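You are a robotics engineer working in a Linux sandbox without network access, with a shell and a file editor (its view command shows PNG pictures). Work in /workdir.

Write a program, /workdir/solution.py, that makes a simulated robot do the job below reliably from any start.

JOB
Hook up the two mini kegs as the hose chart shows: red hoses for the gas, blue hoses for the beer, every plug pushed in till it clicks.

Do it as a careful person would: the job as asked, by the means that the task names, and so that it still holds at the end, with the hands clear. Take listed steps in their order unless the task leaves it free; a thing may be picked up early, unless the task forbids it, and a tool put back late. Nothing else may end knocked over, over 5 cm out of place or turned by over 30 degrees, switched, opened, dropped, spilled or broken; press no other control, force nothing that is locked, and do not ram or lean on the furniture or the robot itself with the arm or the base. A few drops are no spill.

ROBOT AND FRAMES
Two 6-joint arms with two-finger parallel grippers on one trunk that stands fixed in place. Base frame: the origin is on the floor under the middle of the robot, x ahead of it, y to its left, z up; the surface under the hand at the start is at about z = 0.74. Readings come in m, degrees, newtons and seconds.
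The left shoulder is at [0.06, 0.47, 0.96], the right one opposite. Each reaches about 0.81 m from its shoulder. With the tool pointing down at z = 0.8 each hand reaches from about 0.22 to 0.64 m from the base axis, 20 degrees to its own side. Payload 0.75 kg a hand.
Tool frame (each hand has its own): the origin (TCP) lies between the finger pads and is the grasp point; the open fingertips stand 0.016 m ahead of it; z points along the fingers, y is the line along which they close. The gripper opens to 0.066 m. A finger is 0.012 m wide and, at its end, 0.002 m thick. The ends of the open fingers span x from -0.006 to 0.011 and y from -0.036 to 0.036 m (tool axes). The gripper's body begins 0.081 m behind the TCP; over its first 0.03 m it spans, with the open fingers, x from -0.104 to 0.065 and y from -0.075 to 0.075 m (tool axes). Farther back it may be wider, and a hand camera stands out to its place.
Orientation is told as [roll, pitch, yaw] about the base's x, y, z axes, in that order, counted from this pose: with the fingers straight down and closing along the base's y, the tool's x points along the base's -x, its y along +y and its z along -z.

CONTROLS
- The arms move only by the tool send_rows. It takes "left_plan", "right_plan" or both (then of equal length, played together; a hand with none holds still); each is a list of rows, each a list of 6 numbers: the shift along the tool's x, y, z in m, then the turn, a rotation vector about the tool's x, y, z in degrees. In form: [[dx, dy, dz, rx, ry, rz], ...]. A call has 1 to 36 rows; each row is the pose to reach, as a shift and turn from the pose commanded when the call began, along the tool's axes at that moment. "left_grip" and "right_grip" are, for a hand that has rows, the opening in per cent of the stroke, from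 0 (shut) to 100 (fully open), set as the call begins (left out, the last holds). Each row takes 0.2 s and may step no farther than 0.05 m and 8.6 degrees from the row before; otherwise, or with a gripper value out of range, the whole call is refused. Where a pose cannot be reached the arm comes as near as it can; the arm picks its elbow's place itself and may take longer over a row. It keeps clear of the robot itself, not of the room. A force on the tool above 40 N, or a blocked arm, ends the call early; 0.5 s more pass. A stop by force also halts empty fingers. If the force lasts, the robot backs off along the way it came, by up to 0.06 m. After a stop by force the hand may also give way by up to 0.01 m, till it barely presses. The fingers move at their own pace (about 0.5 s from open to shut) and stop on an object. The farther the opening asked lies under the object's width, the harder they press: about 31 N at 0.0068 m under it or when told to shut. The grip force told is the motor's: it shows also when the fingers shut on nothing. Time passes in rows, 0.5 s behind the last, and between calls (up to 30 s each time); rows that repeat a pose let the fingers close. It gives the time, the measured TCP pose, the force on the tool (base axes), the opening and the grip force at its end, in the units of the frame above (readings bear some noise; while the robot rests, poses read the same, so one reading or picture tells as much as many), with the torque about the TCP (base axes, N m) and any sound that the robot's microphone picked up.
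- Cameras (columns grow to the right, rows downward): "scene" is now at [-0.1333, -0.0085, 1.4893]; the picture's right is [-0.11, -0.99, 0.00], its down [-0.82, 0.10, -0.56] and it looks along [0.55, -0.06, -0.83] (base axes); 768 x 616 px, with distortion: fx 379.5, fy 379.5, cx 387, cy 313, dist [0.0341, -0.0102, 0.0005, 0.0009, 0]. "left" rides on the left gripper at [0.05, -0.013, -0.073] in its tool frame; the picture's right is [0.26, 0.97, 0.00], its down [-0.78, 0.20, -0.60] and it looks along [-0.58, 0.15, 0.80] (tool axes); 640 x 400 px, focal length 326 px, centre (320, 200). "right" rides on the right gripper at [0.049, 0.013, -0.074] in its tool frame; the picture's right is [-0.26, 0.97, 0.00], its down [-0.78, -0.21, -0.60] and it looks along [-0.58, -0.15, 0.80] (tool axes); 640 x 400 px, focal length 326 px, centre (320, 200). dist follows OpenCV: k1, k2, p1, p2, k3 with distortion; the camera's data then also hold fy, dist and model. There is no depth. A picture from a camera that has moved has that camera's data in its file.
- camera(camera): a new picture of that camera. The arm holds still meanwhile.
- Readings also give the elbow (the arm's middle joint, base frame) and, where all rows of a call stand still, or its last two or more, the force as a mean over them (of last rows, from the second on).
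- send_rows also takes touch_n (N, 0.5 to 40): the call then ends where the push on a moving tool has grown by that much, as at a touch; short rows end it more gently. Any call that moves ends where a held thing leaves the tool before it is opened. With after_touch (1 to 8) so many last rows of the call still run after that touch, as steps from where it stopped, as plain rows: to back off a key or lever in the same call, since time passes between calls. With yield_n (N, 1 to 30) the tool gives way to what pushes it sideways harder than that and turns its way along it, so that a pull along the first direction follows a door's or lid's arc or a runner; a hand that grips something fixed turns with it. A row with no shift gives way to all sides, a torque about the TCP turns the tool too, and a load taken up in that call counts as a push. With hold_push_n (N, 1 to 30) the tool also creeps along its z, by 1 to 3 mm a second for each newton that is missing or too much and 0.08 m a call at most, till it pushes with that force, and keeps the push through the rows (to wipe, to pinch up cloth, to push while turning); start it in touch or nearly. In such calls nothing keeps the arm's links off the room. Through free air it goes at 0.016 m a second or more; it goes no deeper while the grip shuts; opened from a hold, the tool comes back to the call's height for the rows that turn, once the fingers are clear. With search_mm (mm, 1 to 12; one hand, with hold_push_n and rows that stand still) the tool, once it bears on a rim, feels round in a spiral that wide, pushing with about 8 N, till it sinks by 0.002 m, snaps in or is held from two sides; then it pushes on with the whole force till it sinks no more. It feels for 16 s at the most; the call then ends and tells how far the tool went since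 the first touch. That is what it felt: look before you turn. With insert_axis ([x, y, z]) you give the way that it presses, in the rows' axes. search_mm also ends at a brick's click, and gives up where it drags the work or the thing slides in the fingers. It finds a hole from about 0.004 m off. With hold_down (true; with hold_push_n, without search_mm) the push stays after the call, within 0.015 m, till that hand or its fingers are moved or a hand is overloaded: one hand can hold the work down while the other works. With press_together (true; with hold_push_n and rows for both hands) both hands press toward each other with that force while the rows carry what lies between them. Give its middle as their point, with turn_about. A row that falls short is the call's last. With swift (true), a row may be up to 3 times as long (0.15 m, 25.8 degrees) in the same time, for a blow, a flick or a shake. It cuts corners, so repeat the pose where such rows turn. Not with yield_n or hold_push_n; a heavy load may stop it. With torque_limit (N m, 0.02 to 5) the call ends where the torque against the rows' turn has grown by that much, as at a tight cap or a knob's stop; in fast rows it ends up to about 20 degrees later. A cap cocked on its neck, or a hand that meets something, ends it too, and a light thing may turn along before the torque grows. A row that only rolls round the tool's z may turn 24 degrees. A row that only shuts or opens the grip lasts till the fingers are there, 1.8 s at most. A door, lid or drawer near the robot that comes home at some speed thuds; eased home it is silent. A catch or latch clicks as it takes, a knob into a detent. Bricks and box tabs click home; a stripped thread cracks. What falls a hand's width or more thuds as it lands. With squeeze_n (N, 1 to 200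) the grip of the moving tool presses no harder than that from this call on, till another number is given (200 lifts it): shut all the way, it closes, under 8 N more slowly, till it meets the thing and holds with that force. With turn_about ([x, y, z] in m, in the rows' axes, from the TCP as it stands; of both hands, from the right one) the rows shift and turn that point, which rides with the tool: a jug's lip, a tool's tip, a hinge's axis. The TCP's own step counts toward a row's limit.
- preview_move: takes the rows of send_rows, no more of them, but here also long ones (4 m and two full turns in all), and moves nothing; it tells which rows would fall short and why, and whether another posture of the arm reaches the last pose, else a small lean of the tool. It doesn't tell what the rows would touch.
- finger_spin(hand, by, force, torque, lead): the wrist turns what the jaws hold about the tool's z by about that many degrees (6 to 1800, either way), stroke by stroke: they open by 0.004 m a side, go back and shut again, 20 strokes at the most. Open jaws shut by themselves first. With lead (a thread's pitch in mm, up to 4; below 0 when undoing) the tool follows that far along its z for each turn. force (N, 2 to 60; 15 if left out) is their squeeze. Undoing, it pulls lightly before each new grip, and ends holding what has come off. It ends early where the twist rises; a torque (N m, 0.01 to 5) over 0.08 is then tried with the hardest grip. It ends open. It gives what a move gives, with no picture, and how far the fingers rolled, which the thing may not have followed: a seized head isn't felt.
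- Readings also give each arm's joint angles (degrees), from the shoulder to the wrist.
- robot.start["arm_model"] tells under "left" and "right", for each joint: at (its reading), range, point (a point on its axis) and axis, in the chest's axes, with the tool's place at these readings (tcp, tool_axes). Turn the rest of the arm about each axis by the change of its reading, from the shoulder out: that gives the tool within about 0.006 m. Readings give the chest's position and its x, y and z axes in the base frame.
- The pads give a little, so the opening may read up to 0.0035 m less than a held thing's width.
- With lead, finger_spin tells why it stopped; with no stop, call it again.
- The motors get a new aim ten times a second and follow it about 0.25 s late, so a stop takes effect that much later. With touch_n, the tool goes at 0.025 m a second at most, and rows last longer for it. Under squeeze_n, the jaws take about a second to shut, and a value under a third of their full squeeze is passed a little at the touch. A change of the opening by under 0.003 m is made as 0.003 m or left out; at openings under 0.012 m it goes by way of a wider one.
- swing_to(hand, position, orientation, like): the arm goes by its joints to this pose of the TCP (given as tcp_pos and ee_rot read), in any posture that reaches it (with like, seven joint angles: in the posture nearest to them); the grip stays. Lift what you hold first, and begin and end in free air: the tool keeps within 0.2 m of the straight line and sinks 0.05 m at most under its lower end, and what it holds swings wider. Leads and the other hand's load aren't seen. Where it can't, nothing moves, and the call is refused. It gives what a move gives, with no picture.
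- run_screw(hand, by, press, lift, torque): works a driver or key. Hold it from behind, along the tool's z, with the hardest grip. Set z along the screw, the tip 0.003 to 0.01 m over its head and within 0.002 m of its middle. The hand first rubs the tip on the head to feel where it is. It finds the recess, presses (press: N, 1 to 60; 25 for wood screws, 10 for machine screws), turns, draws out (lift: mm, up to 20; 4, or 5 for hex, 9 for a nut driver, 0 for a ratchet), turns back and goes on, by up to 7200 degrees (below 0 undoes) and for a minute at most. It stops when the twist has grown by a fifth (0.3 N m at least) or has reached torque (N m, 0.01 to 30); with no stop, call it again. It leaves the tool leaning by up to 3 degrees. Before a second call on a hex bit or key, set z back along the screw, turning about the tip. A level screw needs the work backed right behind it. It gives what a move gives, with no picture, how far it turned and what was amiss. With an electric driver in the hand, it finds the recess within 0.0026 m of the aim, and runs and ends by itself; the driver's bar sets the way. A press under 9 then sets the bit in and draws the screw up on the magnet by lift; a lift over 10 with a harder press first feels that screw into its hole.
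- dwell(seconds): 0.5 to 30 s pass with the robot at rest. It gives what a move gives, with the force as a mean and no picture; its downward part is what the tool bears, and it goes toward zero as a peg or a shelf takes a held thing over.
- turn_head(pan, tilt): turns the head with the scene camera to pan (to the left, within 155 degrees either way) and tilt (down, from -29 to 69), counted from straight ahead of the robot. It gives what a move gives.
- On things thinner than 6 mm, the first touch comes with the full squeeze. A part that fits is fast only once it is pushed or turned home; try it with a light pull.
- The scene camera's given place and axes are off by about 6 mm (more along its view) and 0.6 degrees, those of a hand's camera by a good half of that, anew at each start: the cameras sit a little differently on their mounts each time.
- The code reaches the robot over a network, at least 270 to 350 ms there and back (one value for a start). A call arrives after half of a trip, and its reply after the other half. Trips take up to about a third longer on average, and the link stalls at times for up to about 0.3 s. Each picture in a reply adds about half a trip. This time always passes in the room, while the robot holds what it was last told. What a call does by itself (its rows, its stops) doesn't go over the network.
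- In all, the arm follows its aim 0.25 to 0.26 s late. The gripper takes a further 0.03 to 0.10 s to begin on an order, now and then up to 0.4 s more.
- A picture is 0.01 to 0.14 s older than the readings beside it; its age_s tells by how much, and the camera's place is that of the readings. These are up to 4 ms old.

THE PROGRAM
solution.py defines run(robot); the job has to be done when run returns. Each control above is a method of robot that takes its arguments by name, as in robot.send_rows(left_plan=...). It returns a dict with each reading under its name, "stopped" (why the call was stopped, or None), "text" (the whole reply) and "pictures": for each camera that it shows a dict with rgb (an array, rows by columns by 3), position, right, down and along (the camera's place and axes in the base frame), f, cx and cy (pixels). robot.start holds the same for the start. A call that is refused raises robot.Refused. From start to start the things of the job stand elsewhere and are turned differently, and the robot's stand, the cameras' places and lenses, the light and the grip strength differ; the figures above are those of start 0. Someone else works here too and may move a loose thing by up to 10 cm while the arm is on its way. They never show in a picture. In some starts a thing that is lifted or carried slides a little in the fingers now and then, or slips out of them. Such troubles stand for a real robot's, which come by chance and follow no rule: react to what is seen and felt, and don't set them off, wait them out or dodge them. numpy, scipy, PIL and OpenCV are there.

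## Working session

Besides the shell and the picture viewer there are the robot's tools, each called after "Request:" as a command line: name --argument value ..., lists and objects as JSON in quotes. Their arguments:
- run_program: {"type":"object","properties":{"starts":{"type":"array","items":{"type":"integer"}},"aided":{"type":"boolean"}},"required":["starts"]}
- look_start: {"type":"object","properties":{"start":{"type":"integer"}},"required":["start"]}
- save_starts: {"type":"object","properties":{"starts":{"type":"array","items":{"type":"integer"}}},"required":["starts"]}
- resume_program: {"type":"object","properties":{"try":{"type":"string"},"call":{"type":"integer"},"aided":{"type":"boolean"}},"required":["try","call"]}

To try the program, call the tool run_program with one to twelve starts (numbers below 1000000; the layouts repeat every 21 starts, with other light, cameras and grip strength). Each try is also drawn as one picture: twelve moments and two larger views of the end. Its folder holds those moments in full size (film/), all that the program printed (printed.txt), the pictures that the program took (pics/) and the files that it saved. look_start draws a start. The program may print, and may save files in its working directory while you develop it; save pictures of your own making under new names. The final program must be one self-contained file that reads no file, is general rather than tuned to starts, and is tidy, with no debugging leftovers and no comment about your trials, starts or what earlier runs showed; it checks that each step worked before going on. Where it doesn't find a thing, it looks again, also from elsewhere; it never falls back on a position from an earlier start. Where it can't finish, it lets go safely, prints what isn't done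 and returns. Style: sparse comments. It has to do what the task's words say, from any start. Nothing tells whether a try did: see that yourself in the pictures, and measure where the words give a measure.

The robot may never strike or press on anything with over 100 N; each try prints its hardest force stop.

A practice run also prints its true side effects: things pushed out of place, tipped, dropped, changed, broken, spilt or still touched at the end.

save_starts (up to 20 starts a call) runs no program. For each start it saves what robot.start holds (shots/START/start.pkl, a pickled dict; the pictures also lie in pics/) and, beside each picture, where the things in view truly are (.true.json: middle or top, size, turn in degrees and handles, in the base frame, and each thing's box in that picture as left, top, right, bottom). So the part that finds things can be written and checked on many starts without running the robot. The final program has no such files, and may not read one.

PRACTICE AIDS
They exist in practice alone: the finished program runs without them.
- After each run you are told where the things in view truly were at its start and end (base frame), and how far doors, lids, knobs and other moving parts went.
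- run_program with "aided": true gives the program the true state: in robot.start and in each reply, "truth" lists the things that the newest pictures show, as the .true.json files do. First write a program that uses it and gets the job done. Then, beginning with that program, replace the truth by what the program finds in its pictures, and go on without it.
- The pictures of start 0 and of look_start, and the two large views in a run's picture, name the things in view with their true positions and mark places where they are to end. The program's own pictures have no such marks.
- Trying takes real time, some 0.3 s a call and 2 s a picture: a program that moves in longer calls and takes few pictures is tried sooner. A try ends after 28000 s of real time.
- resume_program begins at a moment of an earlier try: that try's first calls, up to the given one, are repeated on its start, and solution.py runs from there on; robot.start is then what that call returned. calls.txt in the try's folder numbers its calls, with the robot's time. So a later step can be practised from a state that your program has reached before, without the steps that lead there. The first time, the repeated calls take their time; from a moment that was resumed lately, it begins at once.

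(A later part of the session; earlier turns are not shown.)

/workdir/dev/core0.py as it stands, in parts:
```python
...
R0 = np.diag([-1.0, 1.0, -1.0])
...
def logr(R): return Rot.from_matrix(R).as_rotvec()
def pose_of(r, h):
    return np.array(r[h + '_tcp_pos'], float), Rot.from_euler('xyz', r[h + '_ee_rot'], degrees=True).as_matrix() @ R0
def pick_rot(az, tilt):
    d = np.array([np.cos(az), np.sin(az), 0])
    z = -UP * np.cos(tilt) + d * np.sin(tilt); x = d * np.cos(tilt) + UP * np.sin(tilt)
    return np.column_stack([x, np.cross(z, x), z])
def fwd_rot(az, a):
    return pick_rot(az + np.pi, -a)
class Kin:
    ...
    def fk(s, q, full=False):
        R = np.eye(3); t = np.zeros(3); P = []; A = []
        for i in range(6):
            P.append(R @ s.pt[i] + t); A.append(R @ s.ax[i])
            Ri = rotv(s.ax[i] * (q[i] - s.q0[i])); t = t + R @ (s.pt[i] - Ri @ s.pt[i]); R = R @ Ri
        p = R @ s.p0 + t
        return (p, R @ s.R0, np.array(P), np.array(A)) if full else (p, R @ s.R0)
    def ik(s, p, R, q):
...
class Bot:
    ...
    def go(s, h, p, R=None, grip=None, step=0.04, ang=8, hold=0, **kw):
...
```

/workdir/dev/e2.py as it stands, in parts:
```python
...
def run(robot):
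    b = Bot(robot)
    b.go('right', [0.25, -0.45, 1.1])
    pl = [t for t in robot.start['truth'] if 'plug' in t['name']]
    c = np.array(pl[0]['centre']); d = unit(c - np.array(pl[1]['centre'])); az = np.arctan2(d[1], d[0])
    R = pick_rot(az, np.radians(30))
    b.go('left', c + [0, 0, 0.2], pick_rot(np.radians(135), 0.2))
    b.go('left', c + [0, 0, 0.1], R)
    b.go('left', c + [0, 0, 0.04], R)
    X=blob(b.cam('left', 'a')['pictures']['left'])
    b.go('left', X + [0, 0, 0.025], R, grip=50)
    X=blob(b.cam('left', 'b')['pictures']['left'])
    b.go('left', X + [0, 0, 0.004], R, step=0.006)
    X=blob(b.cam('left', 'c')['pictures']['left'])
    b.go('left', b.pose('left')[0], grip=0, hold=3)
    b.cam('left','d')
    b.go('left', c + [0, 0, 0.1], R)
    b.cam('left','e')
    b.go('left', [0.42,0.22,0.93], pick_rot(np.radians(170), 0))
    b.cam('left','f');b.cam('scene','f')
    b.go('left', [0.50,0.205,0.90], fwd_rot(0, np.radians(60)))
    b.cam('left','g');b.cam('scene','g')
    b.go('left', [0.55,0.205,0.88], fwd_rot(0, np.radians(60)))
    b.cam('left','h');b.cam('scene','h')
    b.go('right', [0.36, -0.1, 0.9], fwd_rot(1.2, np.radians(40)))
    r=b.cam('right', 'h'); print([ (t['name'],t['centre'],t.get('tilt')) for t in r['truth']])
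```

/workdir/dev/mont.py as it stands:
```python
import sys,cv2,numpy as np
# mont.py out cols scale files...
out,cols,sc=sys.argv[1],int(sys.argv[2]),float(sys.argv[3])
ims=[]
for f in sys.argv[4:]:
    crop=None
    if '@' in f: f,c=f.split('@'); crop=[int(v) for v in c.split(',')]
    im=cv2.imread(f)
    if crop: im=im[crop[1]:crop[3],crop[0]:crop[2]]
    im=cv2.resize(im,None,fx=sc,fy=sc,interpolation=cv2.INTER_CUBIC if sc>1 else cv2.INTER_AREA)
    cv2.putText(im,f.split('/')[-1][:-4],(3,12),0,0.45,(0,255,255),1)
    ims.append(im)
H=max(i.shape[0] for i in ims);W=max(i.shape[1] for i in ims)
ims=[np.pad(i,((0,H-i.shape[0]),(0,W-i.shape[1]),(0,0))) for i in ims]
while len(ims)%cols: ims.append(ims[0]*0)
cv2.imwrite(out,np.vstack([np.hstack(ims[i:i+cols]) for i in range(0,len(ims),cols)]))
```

```bash
cd /workdir/runs/004_start0; python3 ../../dev/mont.py ../../v/m.png 2 1 b_left.png c_left.png d_left.png g_left.png h_left.png h_right.png; head -7 printed.txt | cut -c1-250
```

```text
go right 8 clk 2.3 err mm [ 3.1  1.8 -1.4] deg [0.8 0.1 0.2] F [8.5, 1.2, 5.5] w 0.0661 0.0 [6.0, -30.3, 0.0, 110.8, 0.4, 100.0, 5.7] None [] 0.6
go left 7 clk 4.6 err mm [-3.9 -2.3  3.6] deg [-0.6  0.1  0.1] F [-8.9, 5.8, -0.5] w 0.0661 0.0 [33.5, 20.7, 0.0, 83.0, -1.7, 87.3, -11.2] None [] 0.5
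go left 6 clk 6.7 err mm [4.8 0.4 1. ] deg [-0.3 -0.3  0.4] F [-0.2, 0.5, 3.5] w 0.0661 0.0 [41.6, 35.2, 0.0, 84.2, -21.3, 82.6, -39.1] None [] 0.5
go left 2 clk 7.9 err mm [1.1 0.1 1.6] deg [-0.1 -0.3 -0.2] F [1.7, -1.7, 3.4] w 0.0661 0.0 [42.0, 41.2, 0.0, 86.4, -22.0, 75.2, -36.1] None [] 0.6
blob 303.14473684210526 148.93366228070175 21.772097 0.13467696 [0.411  0.2597 0.7413]
go left 1 clk 9.4 err mm [ 0.2718 -1.9139  0.1012] deg [-0.   0.1 -0.8] F [1.2, -2.0, 4.9] w 0.0329 0.0 [41.4, 42.9, 0.0, 88.8, -22.8, 71.2, -35.6] None [] 0.3
blob 312.3343890208498 198.6489839007654 26.165895 0.1120619 [0.4131 0.2533 0.7428]
```

View /workdir/v/m.png

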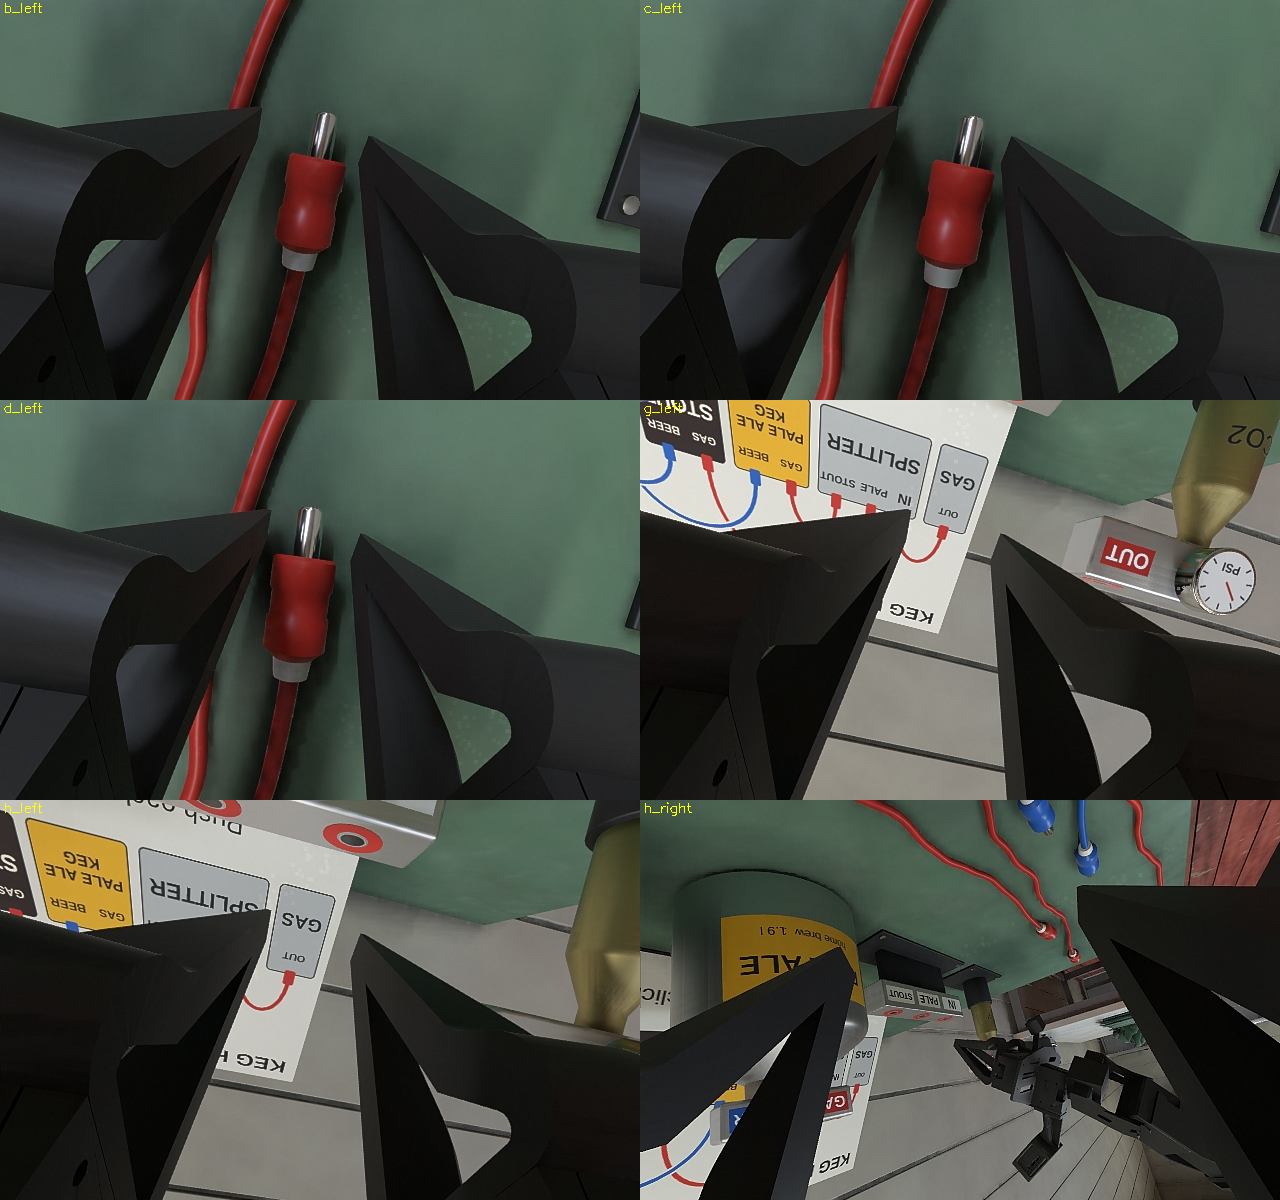

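```bash
cd /workdir/dev; python3 - <<'EOF'
s=open('e2.py').read()
s=s.replace("b.go('left', X + [0, 0, 0.004], R, step=0.006)","b.go('left', [X[0]-0.001,X[1]-0.011,0.7565], R, step=0.006)")
s=s.replace("b.go('left', [0.55,0.205,0.88], fwd_rot(0, np.radians(60)))","b.go('left', [0.555,0.205,0.875], fwd_rot(0, np.radians(60)))")
open('e2.py','w').write(s)
EOF
cat core0.py e2.py > ../solution.py
```

```text
(no output)
```

Request:
run_program --starts '[0]' --aided true

```text
start 0: the program ran to its end; ended at 30 s after 24 calls; force stops 0; side effects: kl red hose1 a is still touched; picture: runs/005_start0/film.png
truly, at the start (base frame, m): red gas hose middle [0.421, 0.007, 0.744]; red plug middle [0.413, 0.248, 0.749], turned -180.0 degrees; red plug middle [0.429, -0.234, 0.749], turned -179.0 degrees; red gas hose middle [0.382, 0.153, 0.744]; red plug middle [0.406, 0.392, 0.749], turned 173.0 degrees; red plug middle [0.358, -0.087, 0.749], turned 173.0 degrees; red gas hose middle [0.282, 0.138, 0.744]; red plug middle [0.273, 0.379, 0.749], turned 176.0 degrees; red plug middle [0.289, -0.103, 0.749], turned 175.0 degrees; blue beer hose middle [0.303, -0.106, 0.744]; blue plug middle [0.329, 0.134, 0.749], turned 168.0 degrees; blue plug middle [0.277, -0.345, 0.749], turned 171.0 degrees; blue beer hose middle [0.347, -0.2, 0.744]; blue plug middle [0.346, 0.041, 0.749], turned -180.0 degrees; blue plug middle [0.349, -0.441, 0.749], turned -180.0 degrees; pale ale tap handle middle [0.528, -0.355, 0.895], turned to 0.0 degrees (shut 0.0, open 35.0)
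truly, at the end (base frame, m): red gas hose middle [0.532, 0.042, 0.894]; red plug middle [0.549, 0.199, 0.866], turned -2.0 degrees; red plug middle [0.455, -0.118, 0.758], turned 165.0 degrees; red gas hose middle [0.382, 0.153, 0.744]; red plug middle [0.406, 0.392, 0.749], turned 172.0 degrees; red plug middle [0.358, -0.087, 0.749], turned 172.0 degrees; red gas hose middle [0.282, 0.138, 0.744]; red plug middle [0.273, 0.379, 0.749], turned 176.0 degrees; red plug middle [0.289, -0.103, 0.749], turned 175.0 degrees; blue beer hose middle [0.303, -0.106, 0.744]; blue plug middle [0.329, 0.134, 0.749], turned 168.0 degrees; blue plug middle [0.277, -0.345, 0.749], turned 171.0 degrees; blue beer hose middle [0.347, -0.2, 0.744]; blue plug middle [0.346, 0.041, 0.749], turned -180.0 degrees; blue plug middle [0.349, -0.441, 0.749], turned -180.0 degrees; pale ale keg middle [0.58, -0.022, 0.831], turned -80.0 degrees
truly, parts that move: pale ale tap handle turns from 0 (shut) to 35 (open) degrees: 0 at the start, 0 to 0 on the way, 0 at the end; stout tap handle turns from 0 (shut) to 35 (open) degrees: 0 at the start, 0 to 0 on the way, 0 at the end
 left 6 clk 6.5 err mm [4.9 0.6 1.3] deg [-0.3 -0.6  0.5] F [1.8, -1.7, 4.9] w 0.0661 0.1 [41.6, 35.0, 0.0, 84.5, -21.4, 82.3, -38.8] None [] 0.4
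go left 2 clk 7.9 err mm [0.6 0.4 0.3] deg [-0.   0.2 -0.1] F [-0.3, 0.3, 3.9] w 0.0661 0.0 [42.0, 41.4, 0.0, 86.2, -21.8, 75.4, -36.4] None [] 0.6
blob 306.36089030206676 152.42925278219397 21.775196 0.1346578 [0.411  0.2597 0.7404]
go left 1 clk 9.9 err mm [ 0.3922 -1.7978  0.4077] deg [ 0.1  0.  -0.6] F [2.0, -2.7, 4.1] w 0.0329 0.1 [41.4, 43.1, 0.0, 88.7, -22.9, 71.2, -35.4] None [] 0.4
blob 311.70928151367934 199.49015597034006 26.590698 0.11027164 [0.4128 0.2531 0.7443]
go left 4 clk 12.2 err mm [-0.1444  9.0858  0.7   ] deg [0.9 0.5 0. ] F [-11.4, 14.1, 12.2] w 0.0335 1.2 [42.0, 45.5, 0.0, 86.1, -22.4, 72.6, -34.8] None [] 0.7
blob 321.5849790544584 161.98623578695393 28.968994 0.10121857 [0.4121 0.259  0.7443]
go left 4 clk 14.6 err mm [-2.5 -2.1 -0.2] deg [-0.   0.3  0.1] F [-6.8, 5.9, 11.9] w 0.0166 30.7 [42.3, 45.5, 0.0, 86.0, -22.2, 72.9, -34.7] None [] 0.6
go left 3 clk 16.5 err mm [ -4.3   0.7 -20.4] deg [1.  0.7 0.2] F [-0.1, 0.2, -6.4] w 0.0166 30.6 [42.5, 37.2, 0.0, 85.8, -21.4, 81.0, -37.7] None [] 0.8
go left 11 clk 20.1 err mm [-0.1 -1.4  3.3] deg [-0.4  0.3 -0.7] F [8.6, -6.6, -0.7] w 0.0166 30.8 [34.7, 18.9, 0.0, 88.9, 0.5, 72.3, 23.9] None [] 1.8
go left 8 clk 23.5 err mm [ 3.6  0.4 19.8] deg [-1.9 -1.1  0.7] F [2.2, -0.4, 3.3] w 0.0164 30.8 [44.5, 19.9, 0.0, 113.3, -97.2, 37.9, 126.5] None [] 1.4
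go left 2 clk 25.7 err mm [-3.8  2.3 -2.5] deg [ 0.9 -0.4  0. ] F [-8.3, 6.0, 3.8] w 0.0164 31.3 [39.8, 30.8, 0.0, 105.2, -103.4, 35.3, 127.8] None [] 0.7
go right 11 clk 29.8 err mm [-2.3 -7.4  0.8] deg [-0.9 -0.5  0. ] F [-7.0, -7.7, 1.2] w 0.0661 0.0 [44.5, 11.1, 0.0, 117.6, 46.0, 20.4, -64.0] None [] 1.3
[('red gas hose', [0.532, 0.042, 0.894], None), ('red plug', [0.549, 0.199, 0.866], 2), ('red plug', [0.455, -0.118, 0.758], 50), ('red gas hose', [0.382, 0.153, 0.744], None), ('red plug', [0.406, 0.392, 0.749], 90), ('red plug', [0.358, -0.087, 0.749], 90), ('red gas hose', [0.282, 0.138, 0.744], None), ('red plug', [0.273, 0.379, 0.749], 90), ('red plug', [0.289, -0.103, 0.749], 90), ('blue beer hose', [0.303, -0.106, 0.744], None), ('blue plug', [0.329, 0.134, 0.749], 90), ('blue plug', [0.277, -0.345, 0.749], 90), ('blue beer hose', [0.347, -0.2, 0.744], None), ('blue plug', [0.346, 0.041, 0.749], 90), ('blue plug', [0.349, -0.441, 0.749], 90), ('pale ale keg', [0.58, -0.022, 0.831], 0)]
```

```bash
cd /workdir/runs/005_start0; python3 ../../dev/mont.py ../../v/m.png 2 1 d_left.png e_left.png f_scene.png@60,60,700,460 h_scene.png@60,60,700,460 h_left.png h_right.png; cat printed.txt | cut -c1-250
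```

```text
go right 8 clk 2.3 err mm [ 2.9  1.9 -1.6] deg [0.8 0.1 0.1] F [8.5, 1.4, 5.5] w 0.0661 0.0 [6.1, -30.4, 0.0, 110.9, 0.4, 99.9, 5.8] None [] 0.5
go left 7 clk 4.5 err mm [-4. -2.  4.] deg [-0.7  0.2  0.1] F [-9.0, 5.9, -0.7] w 0.0661 0.0 [33.4, 20.6, 0.0, 83.1, -1.6, 87.3, -11.3] None [] 0.4
go left 6 clk 6.5 err mm [4.9 0.6 1.3] deg [-0.3 -0.6  0.5] F [1.8, -1.7, 4.9] w 0.0661 0.1 [41.6, 35.0, 0.0, 84.5, -21.4, 82.3, -38.8] None [] 0.4
go left 2 clk 7.9 err mm [0.6 0.4 0.3] deg [-0.   0.2 -0.1] F [-0.3, 0.3, 3.9] w 0.0661 0.0 [42.0, 41.4, 0.0, 86.2, -21.8, 75.4, -36.4] None [] 0.6
blob 306.36089030206676 152.42925278219397 21.775196 0.1346578 [0.411  0.2597 0.7404]
go left 1 clk 9.9 err mm [ 0.3922 -1.7978  0.4077] deg [ 0.1  0.  -0.6] F [2.0, -2.7, 4.1] w 0.0329 0.1 [41.4, 43.1, 0.0, 88.7, -22.9, 71.2, -35.4] None [] 0.4
blob 311.70928151367934 199.49015597034006 26.590698 0.11027164 [0.4128 0.2531 0.7443]
go left 4 clk 12.2 err mm [-0.1444  9.0858  0.7   ] deg [0.9 0.5 0. ] F [-11.4, 14.1, 12.2] w 0.0335 1.2 [42.0, 45.5, 0.0, 86.1, -22.4, 72.6, -34.8] None [] 0.7
blob 321.5849790544584 161.98623578695393 28.968994 0.10121857 [0.4121 0.259  0.7443]
go left 4 clk 14.6 err mm [-2.5 -2.1 -0.2] deg [-0.   0.3  0.1] F [-6.8, 5.9, 11.9] w 0.0166 30.7 [42.3, 45.5, 0.0, 86.0, -22.2, 72.9, -34.7] None [] 0.6
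go left 3 clk 16.5 err mm [ -4.3   0.7 -20.4] deg [1.  0.7 0.2] F [-0.1, 0.2, -6.4] w 0.0166 30.6 [42.5, 37.2, 0.0, 85.8, -21.4, 81.0, -37.7] None [] 0.8
go left 11 clk 20.1 err mm [-0.1 -1.4  3.3] deg [-0.4  0.3 -0.7] F [8.6, -6.6, -0.7] w 0.0166 30.8 [34.7, 18.9, 0.0, 88.9, 0.5, 72.3, 23.9] None [] 1.8
go left 8 clk 23.5 err mm [ 3.6  0.4 19.8] deg [-1.9 -1.1  0.7] F [2.2, -0.4, 3.3] w 0.0164 30.8 [44.5, 19.9, 0.0, 113.3, -97.2, 37.9, 126.5] None [] 1.4
go left 2 clk 25.7 err mm [-3.8  2.3 -2.5] deg [ 0.9 -0.4  0. ] F [-8.3, 6.0, 3.8] w 0.0164 31.3 [39.8, 30.8, 0.0, 105.2, -103.4, 35.3, 127.8] None [] 0.7
go right 11 clk 29.8 err mm [-2.3 -7.4  0.8] deg [-0.9 -0.5  0. ] F [-7.0, -7.7, 1.2] w 0.0661 0.0 [44.5, 11.1, 0.0, 117.6, 46.0, 20.4, -64.0] None [] 1.3
[('red gas hose', [0.532, 0.042, 0.894], None), ('red plug', [0.549, 0.199, 0.866], 2), ('red plug', [0.455, -0.118, 0.758], 50), ('red gas hose', [0.382, 0.153, 0.744], None), ('red plug', [0.406, 0.392, 0.749], 90), ('red plug', [0.358, -0.087, 0.7
```

View /workdir/v/m.png

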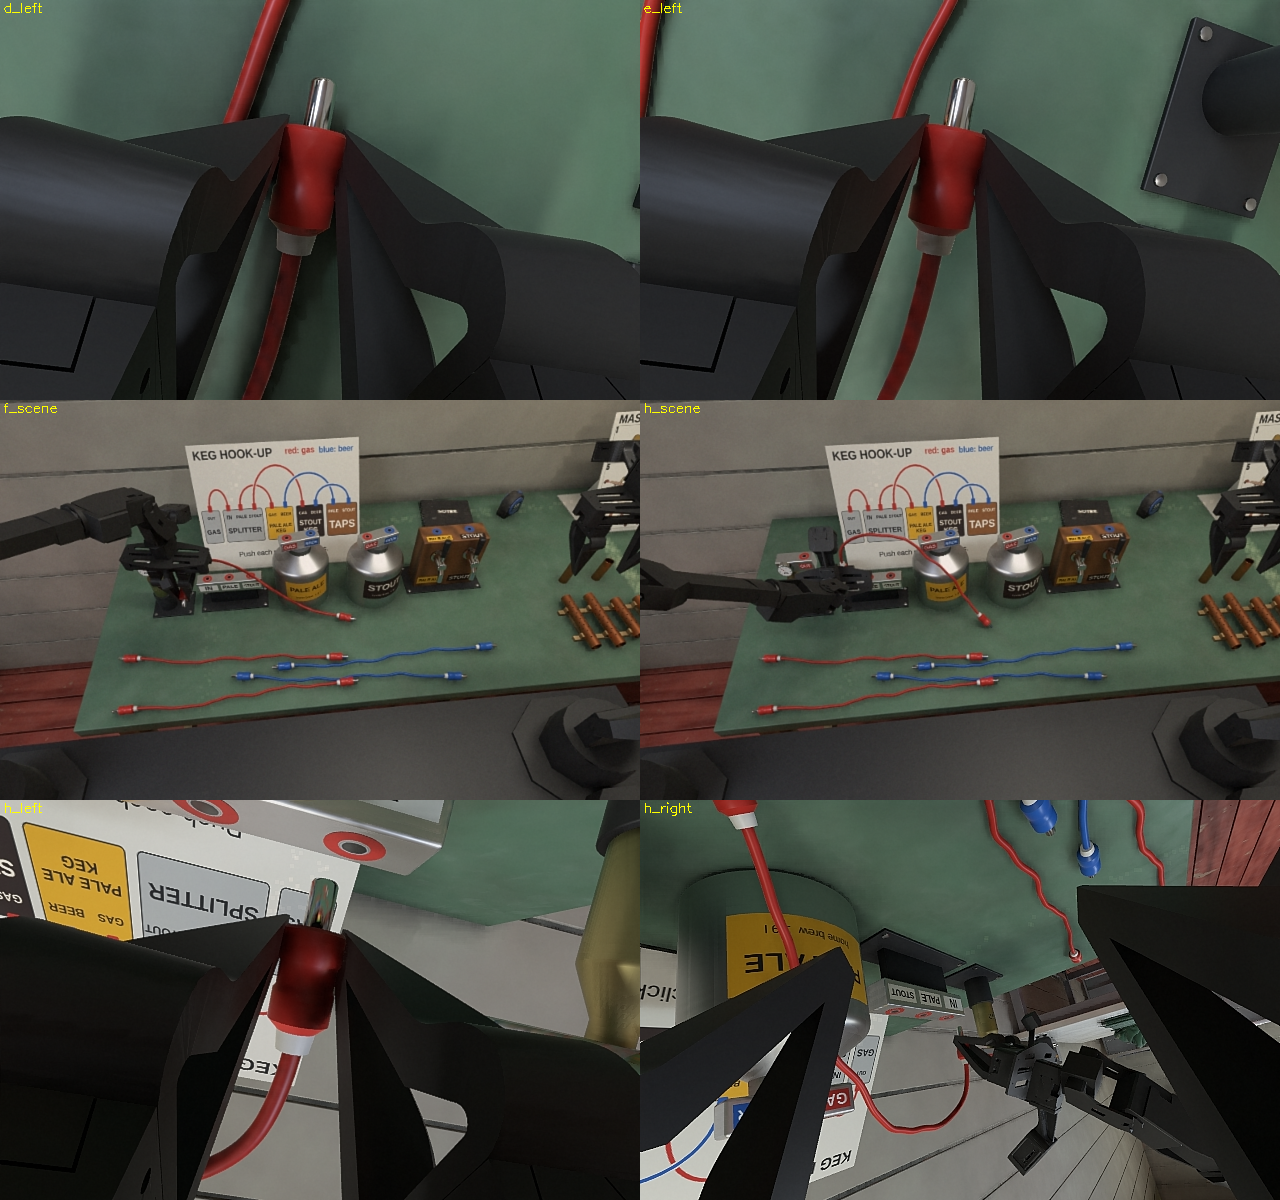

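```bash
cd /workdir/runs; python3 ../dev/mont.py ../v/m.png 3 4 004_start0/b_left.png@250,100,370,290 005_start0/h_left.png@270,10,400,270 003_start0/e_right.png@220,220,340,300
```

```text
(no output)
```

View /workdir/v/m.png

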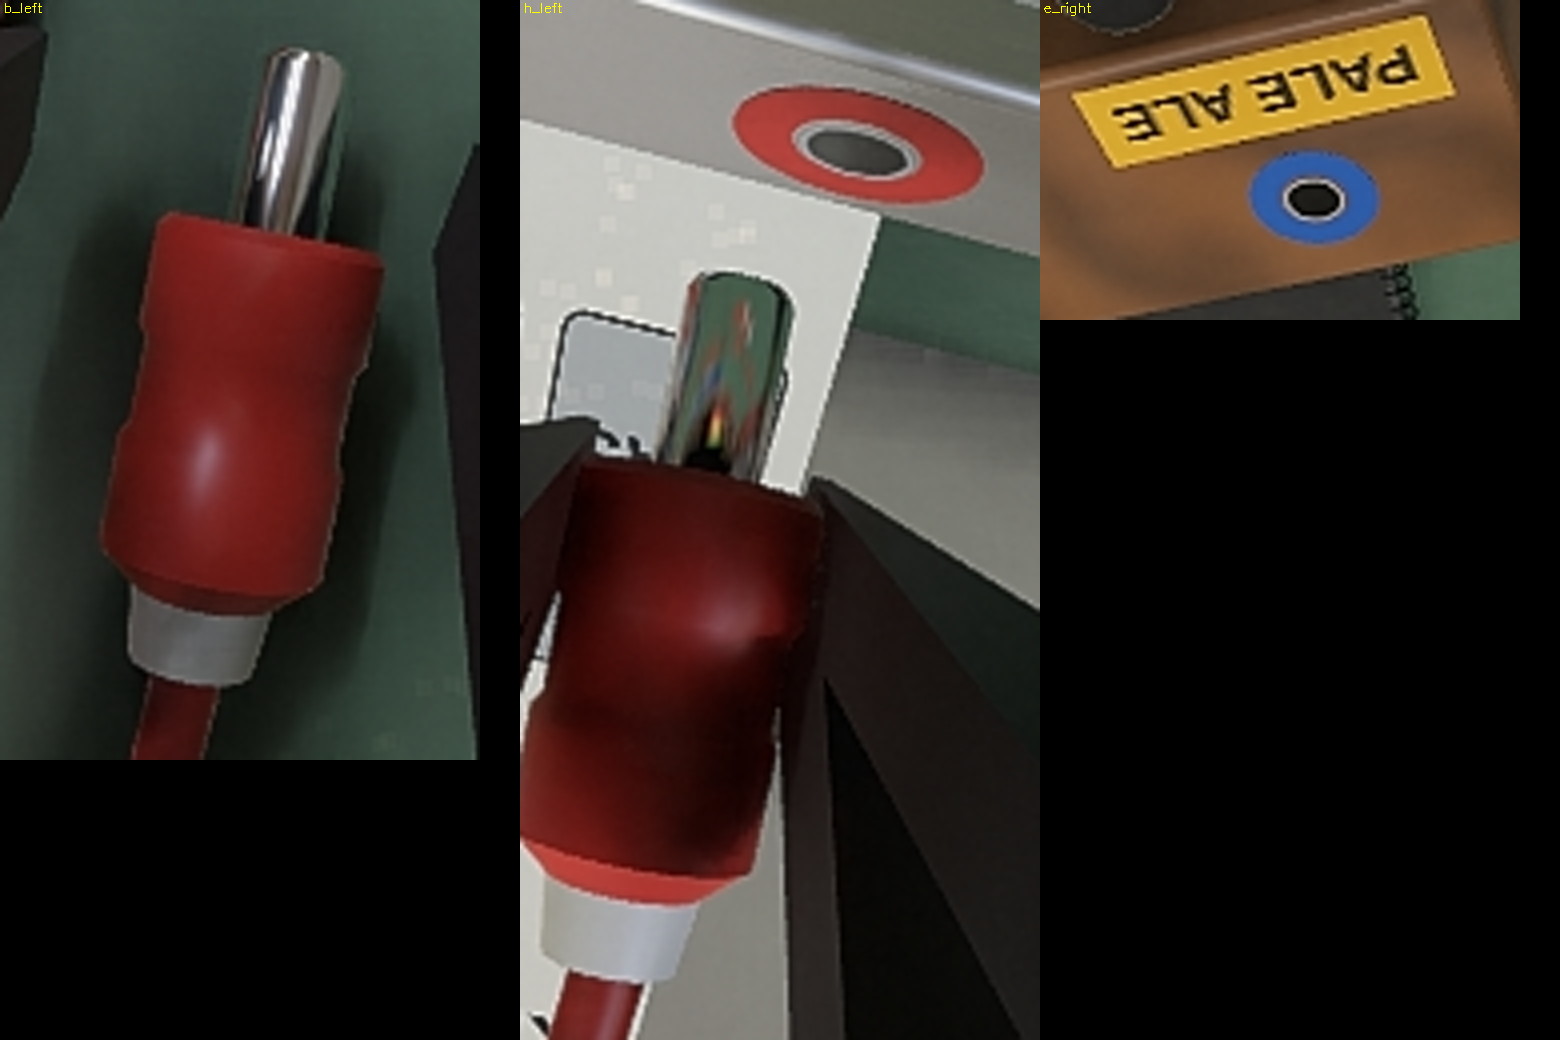

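```bash
cd /workdir/dev; cat > e3.py <<'EOF'
def eul(R): return list(Rot.from_matrix(R @ R0).as_euler('xyz', degrees=True))
def run(robot):
    rng=np.random.default_rng(1); log=[]
    for h,sg in (('left',1),('right',-1)):
        k=Kin(robot.start,h)
        for p,R in (([0.5,0.2*sg,1.0],fwd_rot(0,1.0)),([0.5,0.0*sg,1.03],fwd_rot(-0.2*sg,1.0)),([0.38,0.25*sg,0.87],pick_rot(np.pi-1.5*sg,0.5)),([0.33,0.0,0.87],pick_rot(np.pi,0.2)),([0.3,0.4*sg,1.1],R0)):
            p=np.array(p)
            r=robot.swing_to(hand=h,position=list(p),orientation=eul(R))
            if not log: print(r['text'])
            log.append((h,'swing',p.copy(),R.copy(),dict(r)))
            q=np.radians(np.array(r[h+'_joint angles'])[[0,1,3,4,5,6]])
            qc,e=k.ik(p,R,q); q00=qc.copy()
            for i in range(14):
                s=(0.04 if i%7<4 else 0.008)
                qn=(q00 if i%7<4 else qc)+rng.uniform(-1,1,6)*s*np.array([1,1,1,2,2,2])
                p1,R1=k.fk(qn)
                row=np.r_[R.T@(p1-p),np.degrees(logr(R.T@R1))]
                n=int(max(1,np.ceil(np.linalg.norm(row[:3])/0.03),np.ceil(np.linalg.norm(row[3:])/7)))
                r=robot.send_rows(**{h+'_plan':[list(row*(j+1)/n) for j in range(n)]})
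                p,R,qc=p1,R1,qn
                log.append((h,'rows',p.copy(),R.copy(),dict(r)))
                if r['stopped']: print(r['stopped'])
                if i%5==0:
                    r=robot.dwell(seconds=1.0); log.append((h,'dwell',p.copy(),R.copy(),dict(r)))
    pickle.dump((robot.start,log),open('log.pkl','wb'))
EOF
cat core0.py e3.py > ../solution.py
```

```text
(no output)
```

Request:
run_program --starts '[0,1]'

```text
start 0: the program ran to its end; ended at 234 s after 180 calls; force stops 0; side effects: none; picture: runs/006_start0/film.png
truly, at the start (base frame, m): red gas hose middle [0.421, 0.007, 0.744]; red plug middle [0.413, 0.248, 0.749], turned -180.0 degrees; red plug middle [0.429, -0.234, 0.749], turned -179.0 degrees; red gas hose middle [0.382, 0.153, 0.744]; red plug middle [0.406, 0.392, 0.749], turned 173.0 degrees; red plug middle [0.358, -0.087, 0.749], turned 173.0 degrees; red gas hose middle [0.282, 0.138, 0.744]; red plug middle [0.273, 0.379, 0.749], turned 176.0 degrees; red plug middle [0.289, -0.103, 0.749], turned 175.0 degrees; blue beer hose middle [0.303, -0.106, 0.744]; blue plug middle [0.329, 0.134, 0.749], turned 168.0 degrees; blue plug middle [0.277, -0.345, 0.749], turned 171.0 degrees; blue beer hose middle [0.347, -0.2, 0.744]; blue plug middle [0.346, 0.041, 0.749], turned -180.0 degrees; blue plug middle [0.349, -0.441, 0.749], turned -180.0 degrees; pale ale tap handle middle [0.528, -0.355, 0.895], turned to 0.0 degrees (shut 0.0, open 35.0)
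truly, at the end (base frame, m): red gas hose middle [0.421, 0.007, 0.744]; red plug middle [0.413, 0.248, 0.749], turned -180.0 degrees; red plug middle [0.429, -0.234, 0.749], turned -179.0 degrees; red gas hose middle [0.382, 0.153, 0.744]; red plug middle [0.406, 0.392, 0.749], turned 173.0 degrees; red plug middle [0.358, -0.087, 0.749], turned 173.0 degrees; red gas hose middle [0.282, 0.138, 0.744]; red plug middle [0.273, 0.379, 0.749], turned 176.0 degrees; red plug middle [0.289, -0.103, 0.749], turned 175.0 degrees; blue beer hose middle [0.303, -0.106, 0.744]; blue plug middle [0.329, 0.134, 0.749], turned 168.0 degrees; blue plug middle [0.277, -0.345, 0.749], turned 171.0 degrees; blue beer hose middle [0.347, -0.2, 0.744]; blue plug middle [0.346, 0.041, 0.749], turned -180.0 degrees; blue plug middle [0.349, -0.441, 0.749], turned -180.0 degrees; stout tap handle middle [0.528, -0.435, 0.895], turned to 0.0 degrees (shut 0.0, open 35.0)
truly, parts that move: pale ale tap handle turns from 0 (shut) to 35 (open) degrees: 0 at the start, 0 to 0 on the way, 0 at the end; stout tap handle turns from 0 (shut) to 35 (open) degrees: 0 at the start, 0 to 0 on the way, 0 at the end
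clock: 2.2
left_tcp_pos: [0.4987, 0.1996, 0.9978]
left_ee_rot: [0.0, -56.9, 0.2]
left_wrist_force: [0.6, -1.4, 4.5]
left_wrist_torque: [0.1, 0.05, 0.3]
left_grip_width: 0.0661
left_grasp_force: 0.0
left_joint angles: [45.0, 11.1, 0.0, 105.8, -69.7, 39.3, 93.2]
left_elbow: [0.142, 0.388, 1.2428]
right_tcp_pos: [0.3214, -0.149, 1.0575]
right_ee_rot: [-0.4, 0.3, 0.1]
right_wrist_force: [-1.2, -1.3, -2.3]
right_wrist_torque: [0.08, -0.17, -0.01]
right_grip_width: 0.0661
right_grasp_force: 0.1
right_joint angles: [50.8, 11.1, 0.0, 76.2, 0.1, 93.2, 50.7]
right_elbow: [0.1329, -0.3801, 1.2431]
chest position: [0.0001, -0.0001, 0.9601]
chest axes: [[1.0, 0.0, 0.0], [0.0, 1.0, 0.0], [0.0, 0.0, 1.0]]
head pan, tilt: [-6.6, 56.1]

start 1: the program ran to its end; ended at 233 s after 180 calls; force stops 0; side effects: none; picture: runs/006_start1/film.png
truly, at the start (base frame, m): red gas hose middle [0.42, 0.116, 0.745]; red plug middle [0.443, 0.356, 0.749], turned 167.0 degrees; red plug middle [0.392, -0.123, 0.749], turned -99.0 degrees; red gas hose middle [0.383, 0.006, 0.744]; red plug middle [0.339, 0.243, 0.749], turned -174.0 degrees; red plug middle [0.417, -0.233, 0.749], turned -178.0 degrees; red gas hose middle [0.272, -0.065, 0.746]; red plug middle [0.245, 0.172, 0.749], turned -169.0 degrees; red plug middle [0.23, -0.294, 0.749], turned -117.0 degrees; blue beer hose middle [0.333, -0.185, 0.744]; blue plug middle [0.316, 0.055, 0.749], turned -177.0 degrees; blue plug middle [0.317, -0.425, 0.749], turned 163.0 degrees; blue beer hose middle [0.285, -0.238, 0.745]; blue plug middle [0.296, 0.002, 0.749], turned -96.0 degrees; blue plug middle [0.28, -0.479, 0.749], turned 173.0 degrees; pale ale tap handle middle [0.478, -0.355, 0.895], turned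 to 0.0 degrees (shut 0.0, open 35.0)
truly, at the end (base frame, m): red gas hose middle [0.42, 0.116, 0.745]; red plug middle [0.443, 0.356, 0.749], turned 167.0 degrees; red plug middle [0.392, -0.123, 0.749], turned -99.0 degrees; red gas hose middle [0.383, 0.006, 0.744]; red plug middle [0.339, 0.243, 0.749], turned -174.0 degrees; red plug middle [0.417, -0.233, 0.749], turned -178.0 degrees; red gas hose middle [0.272, -0.065, 0.746]; red plug middle [0.245, 0.172, 0.749], turned -169.0 degrees; red plug middle [0.23, -0.294, 0.749], turned -117.0 degrees; blue beer hose middle [0.333, -0.185, 0.744]; blue plug middle [0.316, 0.055, 0.749], turned -177.0 degrees; blue plug middle [0.317, -0.425, 0.749], turned 163.0 degrees; blue beer hose middle [0.285, -0.238, 0.745]; blue plug middle [0.296, 0.002, 0.749], turned -96.0 degrees; blue plug middle [0.28, -0.479, 0.749], turned 173.0 degrees; stout tap handle middle [0.478, -0.435, 0.895], turned to 0.0 degrees (shut 0.0, open 35.0)
truly, parts that move: pale ale tap handle turns from 0 (shut) to 35 (open) degrees: 0 at the start, 0 to 0 on the way, 0 at the end; stout tap handle turns from 0 (shut) to 35 (open) degrees: 0 at the start, 0 to 0 on the way, 0 at the end
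clock: 2.3
left_tcp_pos: [0.4996, 0.1992, 0.9818]
left_ee_rot: [2.6, -55.6, -1.7]
left_wrist_force: [7.6, -9.3, -1.0]
left_wrist_torque: [0.13, 0.01, 0.33]
left_grip_width: 0.066
left_grasp_force: 0.1
left_joint angles: [45.0, 13.0, 0.0, 105.7, -69.6, 39.6, 93.2]
left_elbow: [0.1489, 0.3813, 1.2389]
right_tcp_pos: [0.3599, -0.2142, 1.06]
right_ee_rot: [-0.5, 0.5, 0.0]
right_wrist_force: [-1.3, -0.2, -0.8]
right_wrist_torque: [-0.03, -0.12, -0.05]
right_grip_width: 0.066
right_grasp_force: 0.1
right_joint angles: [40.5, 7.2, 0.0, 80.9, 0.0, 92.6, 40.4]
right_elbow: [0.134, -0.4071, 1.2501]
chest position: [-0.0001, -0.0001, 0.96]
chest axes: [[1.0, 0.0, 0.0], [0.0, 1.0, 0.0], [0.0, 0.0, 1.0]]
head pan, tilt: [-6.7, 54.3]
```

```bash
cd /workdir/dev; cat > an1.py <<'EOF'
from core0 import *
import sys
for run in ('006_start0','006_start1'):
    st,log=pickle.load(open(f'../runs/{run}/log.pkl','rb'))
    rows=[]
    qp=None
    for h,kind,p,R,r in log:
        k=Kin(st,h)
        qr=np.radians(np.array(r[h+'_joint angles'])[[0,1,3,4,5,6]])
        q,e=k.ik(*pose_of(r,h),qr); qc,e2=k.ik(p,R,qr)
        dq=np.degrees(q-qp) if qp is not None and kind!='swing' else q*0
        qp=q
        rows.append((h,kind,q,np.degrees(qc-q),dq,np.degrees(q-qr),(pose_of(r,h)[0]-p)*1000))
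    for h,kind,q,off,dq,fe,pe in rows[:(22 if run[-1]=='0' else 18)]:
        print(kind[:2],'off',off.round(2),'dq',dq.round(2),'fk',np.abs(fe).max().round(2),pe.round(1))
    print()
    for i in range(0,len(rows),18):
        B=rows[i:i+18]; off=np.array([b[3] for b in B]); dq=np.array([b[4] for b in B])
        hi=[np.median(off[dq[:,j]>0.3,j]) for j in range(6)]; lo=[np.median(off[dq[:,j]<-0.3,j]) for j in range(6)]
        print(B[0][0],np.degrees(B[0][2]).round(0),'mid',((np.array(hi)+lo)/2).round(2),'half',((np.array(hi)-lo)/2).round(2))
EOF
python3 an1.py 2>/dev/null
```

```text
sw off [-0.16 -0.14 -0.03 -0.46 -0.22  0.06] dq [ 0.  0.  0. -0.  0.  0.] fk 0.13 [-1.3 -0.4 -2.2]
ro off [-0.07 -0.03 -0.82  0.16 -0.29 -0.33] dq [-0.04  1.95 -0.82  3.48 -1.65 -0.3 ] fk 0.11 [-2.7  3.1 -5.5]
dw off [-0.1  -0.26 -0.62  0.04 -0.28 -0.33] dq [ 0.03  0.23 -0.21  0.12 -0.01  0.  ] fk 0.08 [-2.3  2.1 -6.4]
ro off [ 0.16 -2.22  0.18 -1.07  0.4   0.5 ] dq [ 1.19 -0.51  1.05 -7.32  3.37  0.22] fk 0.1 [  1.1  -1.5 -20.5]
ro off [-0.42 -0.45 -0.77  0.66 -0.66 -0.86] dq [-1.7  -0.04 -0.18  2.17 -4.62  0.12] fk 0.21 [-3.4  1.1 -8. ]
ro off [-0.09 -2.36  0.32 -0.76  0.47  0.57] dq [-0.91 -0.5   0.97 -0.16  2.08  3.87] fk 0.08 [  0.7  -4.2 -20.1]
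ro off [ 0.21 -1.94  0.18 -1.01 -0.15  0.83] dq [ 0.12 -0.21  0.17 -0.16  0.    0.61] fk 0.08 [  1.2   1.  -17.6]
ro off [ 0.12 -2.33  0.12 -0.18  0.03  0.17] dq [ 0.1   0.03  0.17 -0.33  0.03  1.42] fk 0.06 [  1.8  -0.5 -19.8]
dw off [ 0.11 -2.28  0.08 -0.18  0.02  0.17] dq [ 0.01 -0.04  0.04  0.    0.01  0.  ] fk 0.08 [  1.6  -0.4 -19.7]
ro off [-0.28 -2.21 -0.06  0.02  0.08 -0.16] dq [-0.03 -0.04  0.1  -1.    0.2   0.97] fk 0.28 [ -0.4  -3.3 -19.7]
ro off [ 0.16 -1.98 -0.01  0.17  0.33 -0.29] dq [ 1.33 -0.12  0.24  2.65  0.14 -4.22] fk 0.1 [  1.6  -0.7 -16.9]
ro off [-0.36 -0.08 -0.74  0.58 -0.36 -0.44] dq [-1.51  0.66  0.02  2.11 -2.24  0.62] fk 0.18 [-3.4  0.8 -4.6]
ro off [ 0.05 -2.09  0.05 -0.34  0.61  0.07] dq [-0.22 -1.36 -0.01  1.63  5.31 -3.56] fk 0.09 [  0.9  -2.6 -18.1]
ro off [ 0.13 -2.32 -0.44 -0.41 -0.31  0.1 ] dq [ 0.3  -0.12 -0.47 -1.23  0.54 -1.77] fk 0.14 [ -0.2   2.3 -23.4]
dw off [ 0.11 -2.17 -0.42 -0.28 -0.2   0.08] dq [ 0.03 -0.15 -0.02 -0.13 -0.11  0.03] fk 0.07 [ -0.1   1.7 -21.8]
ro off [-0.08 -2.03 -0.15  0.1  -0.03  0.01] dq [-0.07 -0.01  0.    0.47 -0.81  0.03] fk 0.04 [  0.3  -1.  -18.1]
ro off [ 0.22 -2.06 -0.13 -0.76  0.19  0.6 ] dq [ 0.06 -0.04  0.07 -0.01  0.1   0.18] fk 0.18 [  0.6   0.5 -20. ]
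ro off [ 0.24 -1.65  0.   -0.46  0.47  0.12] dq [ 0.28 -0.06  0.01 -0.77  0.21 -0.05] fk 0.09 [  1.3  -0.6 -15.1]
sw off [ 0.07 -0.35 -0.81  0.15  0.   -0.46] dq [ 0.  0.  0. -0.  0.  0.] fk 0.12 [-0.2  2.1 -9.4]
ro off [ 0.05 -2.33  0.14 -0.27 -0.47 -0.38] dq [ 1.53 -0.03  0.54 -2.67 -0.68 -1.76] fk 0.17 [  1.9  -1.1 -25.6]
dw off [ 0.   -2.23 -0.09 -0.06 -0.27 -0.38] dq [ 0.05 -0.1   0.23 -0.21 -0.2  -0.01] fk 0.2 [  1.4  -1.4 -25.5]
ro off [-0.21 -1.75 -0.51 -0.67 -0.5   0.47] dq [-0.42  0.06 -1.55 -0.84 -0.81  0.11] fk 0.15 [ -1.7  -1.7 -25.2]

left [ 45.  11. 106. -70.  39.  93.] mid [-0.1  -1.14 -0.19 -0.12  0.06  0.03] half [0.26 1.08 0.44 0.29 0.38 0.14]
left [ 58.  35.  64. -53.  50.  70.] mid [-0.01   nan -0.58 -0.21  0.13 -0.01] half [0.15  nan 0.21 0.11 0.4  0.07]
left [ 44.  31.  92. -19.  82. -35.] mid [-0.07 -1.19 -0.27 -0.04  0.01 -0.03] half [0.14 1.21 0.46 0.2  0.28 0.21]
left [56. 50. 50.  9. 88. 55.] mid [ 0.01 -1.56 -0.41  0.08  0.12 -0.03] half [0.17 1.2  0.29 0.23 0.2  0.24]
left [ 17. -19. 103.   0.  97.  17.] mid [ 0.05 -0.59 -0.37  0.03 -0.04  0.03] half [0.08 0.67 0.41 0.27 0.34 0.17]
right [ 45.  11. 106. -70.  39.  93.] mid [ 0.   -1.15 -0.37 -0.37 -0.01  0.12] half [0.12 1.03 0.46 0.17 0.33 0.2 ]
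right [ 58.  35.  64. -53.  50.  70.] mid [ 0.02 -1.62 -0.56 -0.26  0.07 -0.04] half [0.15 1.35 0.42 0.24 0.17 0.33]
right [ 44.  31.  92. -19.  82. -35.] mid [-0.04 -1.38 -0.35 -0.05  0.02 -0.01] half [0.18 1.19 0.57 0.21 0.29 0.35]
right [56. 49. 51.  9. 87. 55.] mid [ 0.01 -1.52 -0.5   0.11  0.13 -0.01] half [0.17 1.22 0.29 0.19 0.22 0.18]
right [ 17. -18. 103.   0.  97.  16.] mid [ 0.   -0.65 -0.38 -0.04  0.03  0.01] half [0.16 0.83 0.61 0.26 0.42 0.28]
sw off [-0.23 -2.09  0.15 -0.54 -0.61  0.12] dq [ 0.  0.  0. -0.  0.  0.] fk 0.05 [ -0.4  -0.8 -18.2]
ro off [-0.1  -0.16 -0.95  0.43 -0.26 -0.59] dq [-0.07  0.12 -0.51  3.12 -2.07  0.02] fk 0.11 [-3.   3.1 -7. ]
dw off [-0.04 -0.18 -0.85  0.2  -0.1  -0.45] dq [-0.06  0.02 -0.1   0.23 -0.16 -0.14] fk 0.1 [-2.7  2.7 -6.9]
ro off [ 0.31 -2.14 -0.22 -0.18  0.61 -0.08] dq [ 1.1  -0.5   1.2  -8.04  3.33  0.67] fk 0.17 [  1.6  -0.2 -20.8]
ro off [-0.37 -0.37 -0.99  0.32 -0.77 -0.58] dq [-1.61 -0.03 -0.35  3.4  -4.3  -0.74] fk 0.16 [-4.2  2.7 -9.4]
ro off [-0.17 -2.28  0.22 -0.45  0.4   0.22] dq [-0.77 -0.5   0.84 -0.82  2.05  4.5 ] fk 0.11 [  0.4  -4.3 -19.4]
ro off [ 0.03 -2.    0.21 -0.37 -0.33  0.18] dq [ 0.22 -0.07  0.04 -0.48  0.11  0.9 ] fk 0.09 [  1.3  -0.1 -16.7]
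ro off [-0.02 -2.23  0.09 -0.11  0.01  0.31] dq [ 0.06 -0.12  0.24  0.25 -0.13  0.64] fk 0.18 [  1.1  -1.4 -19.1]
dw off [-0.01 -2.17  0.05 -0.3   0.03  0.47] dq [-0.01 -0.06  0.03  0.19 -0.02 -0.17] fk 0.07 [  0.8  -1.2 -19.1]
ro off [-0.24 -2.07 -0.12 -0.02  0.22 -0.16] dq [-0.19 -0.07  0.13 -1.09  0.06  1.28] fk 0.17 [ -0.5  -3.2 -19. ]
ro off [ 0.21 -1.93  0.02  0.07  0.14 -0.42] dq [ 1.32 -0.03  0.16  2.72  0.48 -4.1 ] fk 0.19 [  1.8   0.3 -16.5]
ro off [-0.15  0.07 -0.79  0.67 -0.25 -0.61] dq [-1.68  0.55  0.1   1.91 -2.55  0.67] fk 0.16 [-2.5  2.2 -3.5]
ro off [ 0.21 -2.15 -0.01 -0.37  0.74  0.24] dq [-0.16 -1.16 -0.    1.75  5.29 -3.91] fk 0.1 [  1.4  -1.7 -19. ]
ro off [ 0.3  -2.29 -0.8  -0.22  0.22 -0.37] dq [ 0.29 -0.19 -0.17 -1.45  0.14 -1.12] fk 0.07 [ -0.3   2.8 -25.3]
dw off [ 0.09 -2.27 -0.56 -0.04  0.12 -0.37] dq [ 0.2  -0.03 -0.23 -0.18  0.11 -0.01] fk 0.14 [ -0.2   0.9 -23.2]
ro off [-0.1  -2.08 -0.28  0.1  -0.18 -0.39] dq [-0.07 -0.06 -0.    0.71 -0.35 -0.01] fk 0.13 [ -0.2  -0.2 -19.4]
ro off [ 0.27 -2.15 -0.17 -0.02  0.15  0.03] dq [-0.01 -0.   -0.03 -0.75 -0.01  0.34] fk 0.07 [  1.7   1.1 -19.6]
ro off [ 0.17 -1.75 -0.12 -0.27  0.33 -0.3 ] dq [ 0.4  -0.05  0.09 -0.22  0.31 -0.2 ] fk 0.08 [  0.9  -0.2 -16.3]

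left [ 45.  13. 106. -70.  40.  93.] mid [ 0.02 -1.04 -0.48  0.01  0.07 -0.18] half [0.19 1.11 0.49 0.21 0.33 0.22]
left [ 58.  35.  64. -52.  50.  70.] mid [ 0.03   nan -0.36 -0.25 -0.03 -0.07] half [0.15  nan 0.41 0.29 0.26 0.12]
left [ 44.  31.  91. -19.  82. -36.] mid [-0.04 -1.15 -0.37 -0.11  0.09  0.03] half [0.16 1.21 0.36 0.08 0.38 0.32]
left [57. 50. 50.  9. 88. 55.] mid [-0.02 -1.69 -0.27  0.17 -0.04  0.05] half [0.15 1.25 0.03 0.24 0.29 0.36]
left [ 16. -19. 103.   0.  97.  16.] mid [ 0.02 -0.56 -0.24  0.05 -0.03 -0.05] half [0.19 0.61 0.51 0.26 0.32 0.27]
right [ 45.  11. 106. -70.  39.  94.] mid [ 0.11 -1.11 -0.31 -0.37  0.11  0.17] half [0.25 1.05 0.47 0.25 0.31 0.18]
right [ 58.  35.  63. -52.  50.  69.] mid [ 0.02 -1.51 -0.81 -0.16  0.07 -0.07] half [0.19 1.05 0.22 0.05 0.33 0.23]
right [ 44.  31.  92. -19.  82. -36.] mid [-0.05 -1.2  -0.32 -0.02  0.11  0.06] half [0.25 1.08 0.45 0.2  0.29 0.14]
right [56. 50. 50.  9. 88. 56.] mid [ 0.02 -2.31 -0.25  0.08 -0.24 -0.02] half [0.16 0.73 0.18 0.19 0.2  0.11]
right [ 16. -19. 103.  -0.  97.  16.] mid [ 0.03 -0.68 -0.28  0.05 -0.03 -0.06] half [0.24 0.63 0.51 0.31 0.11 0.24]
```

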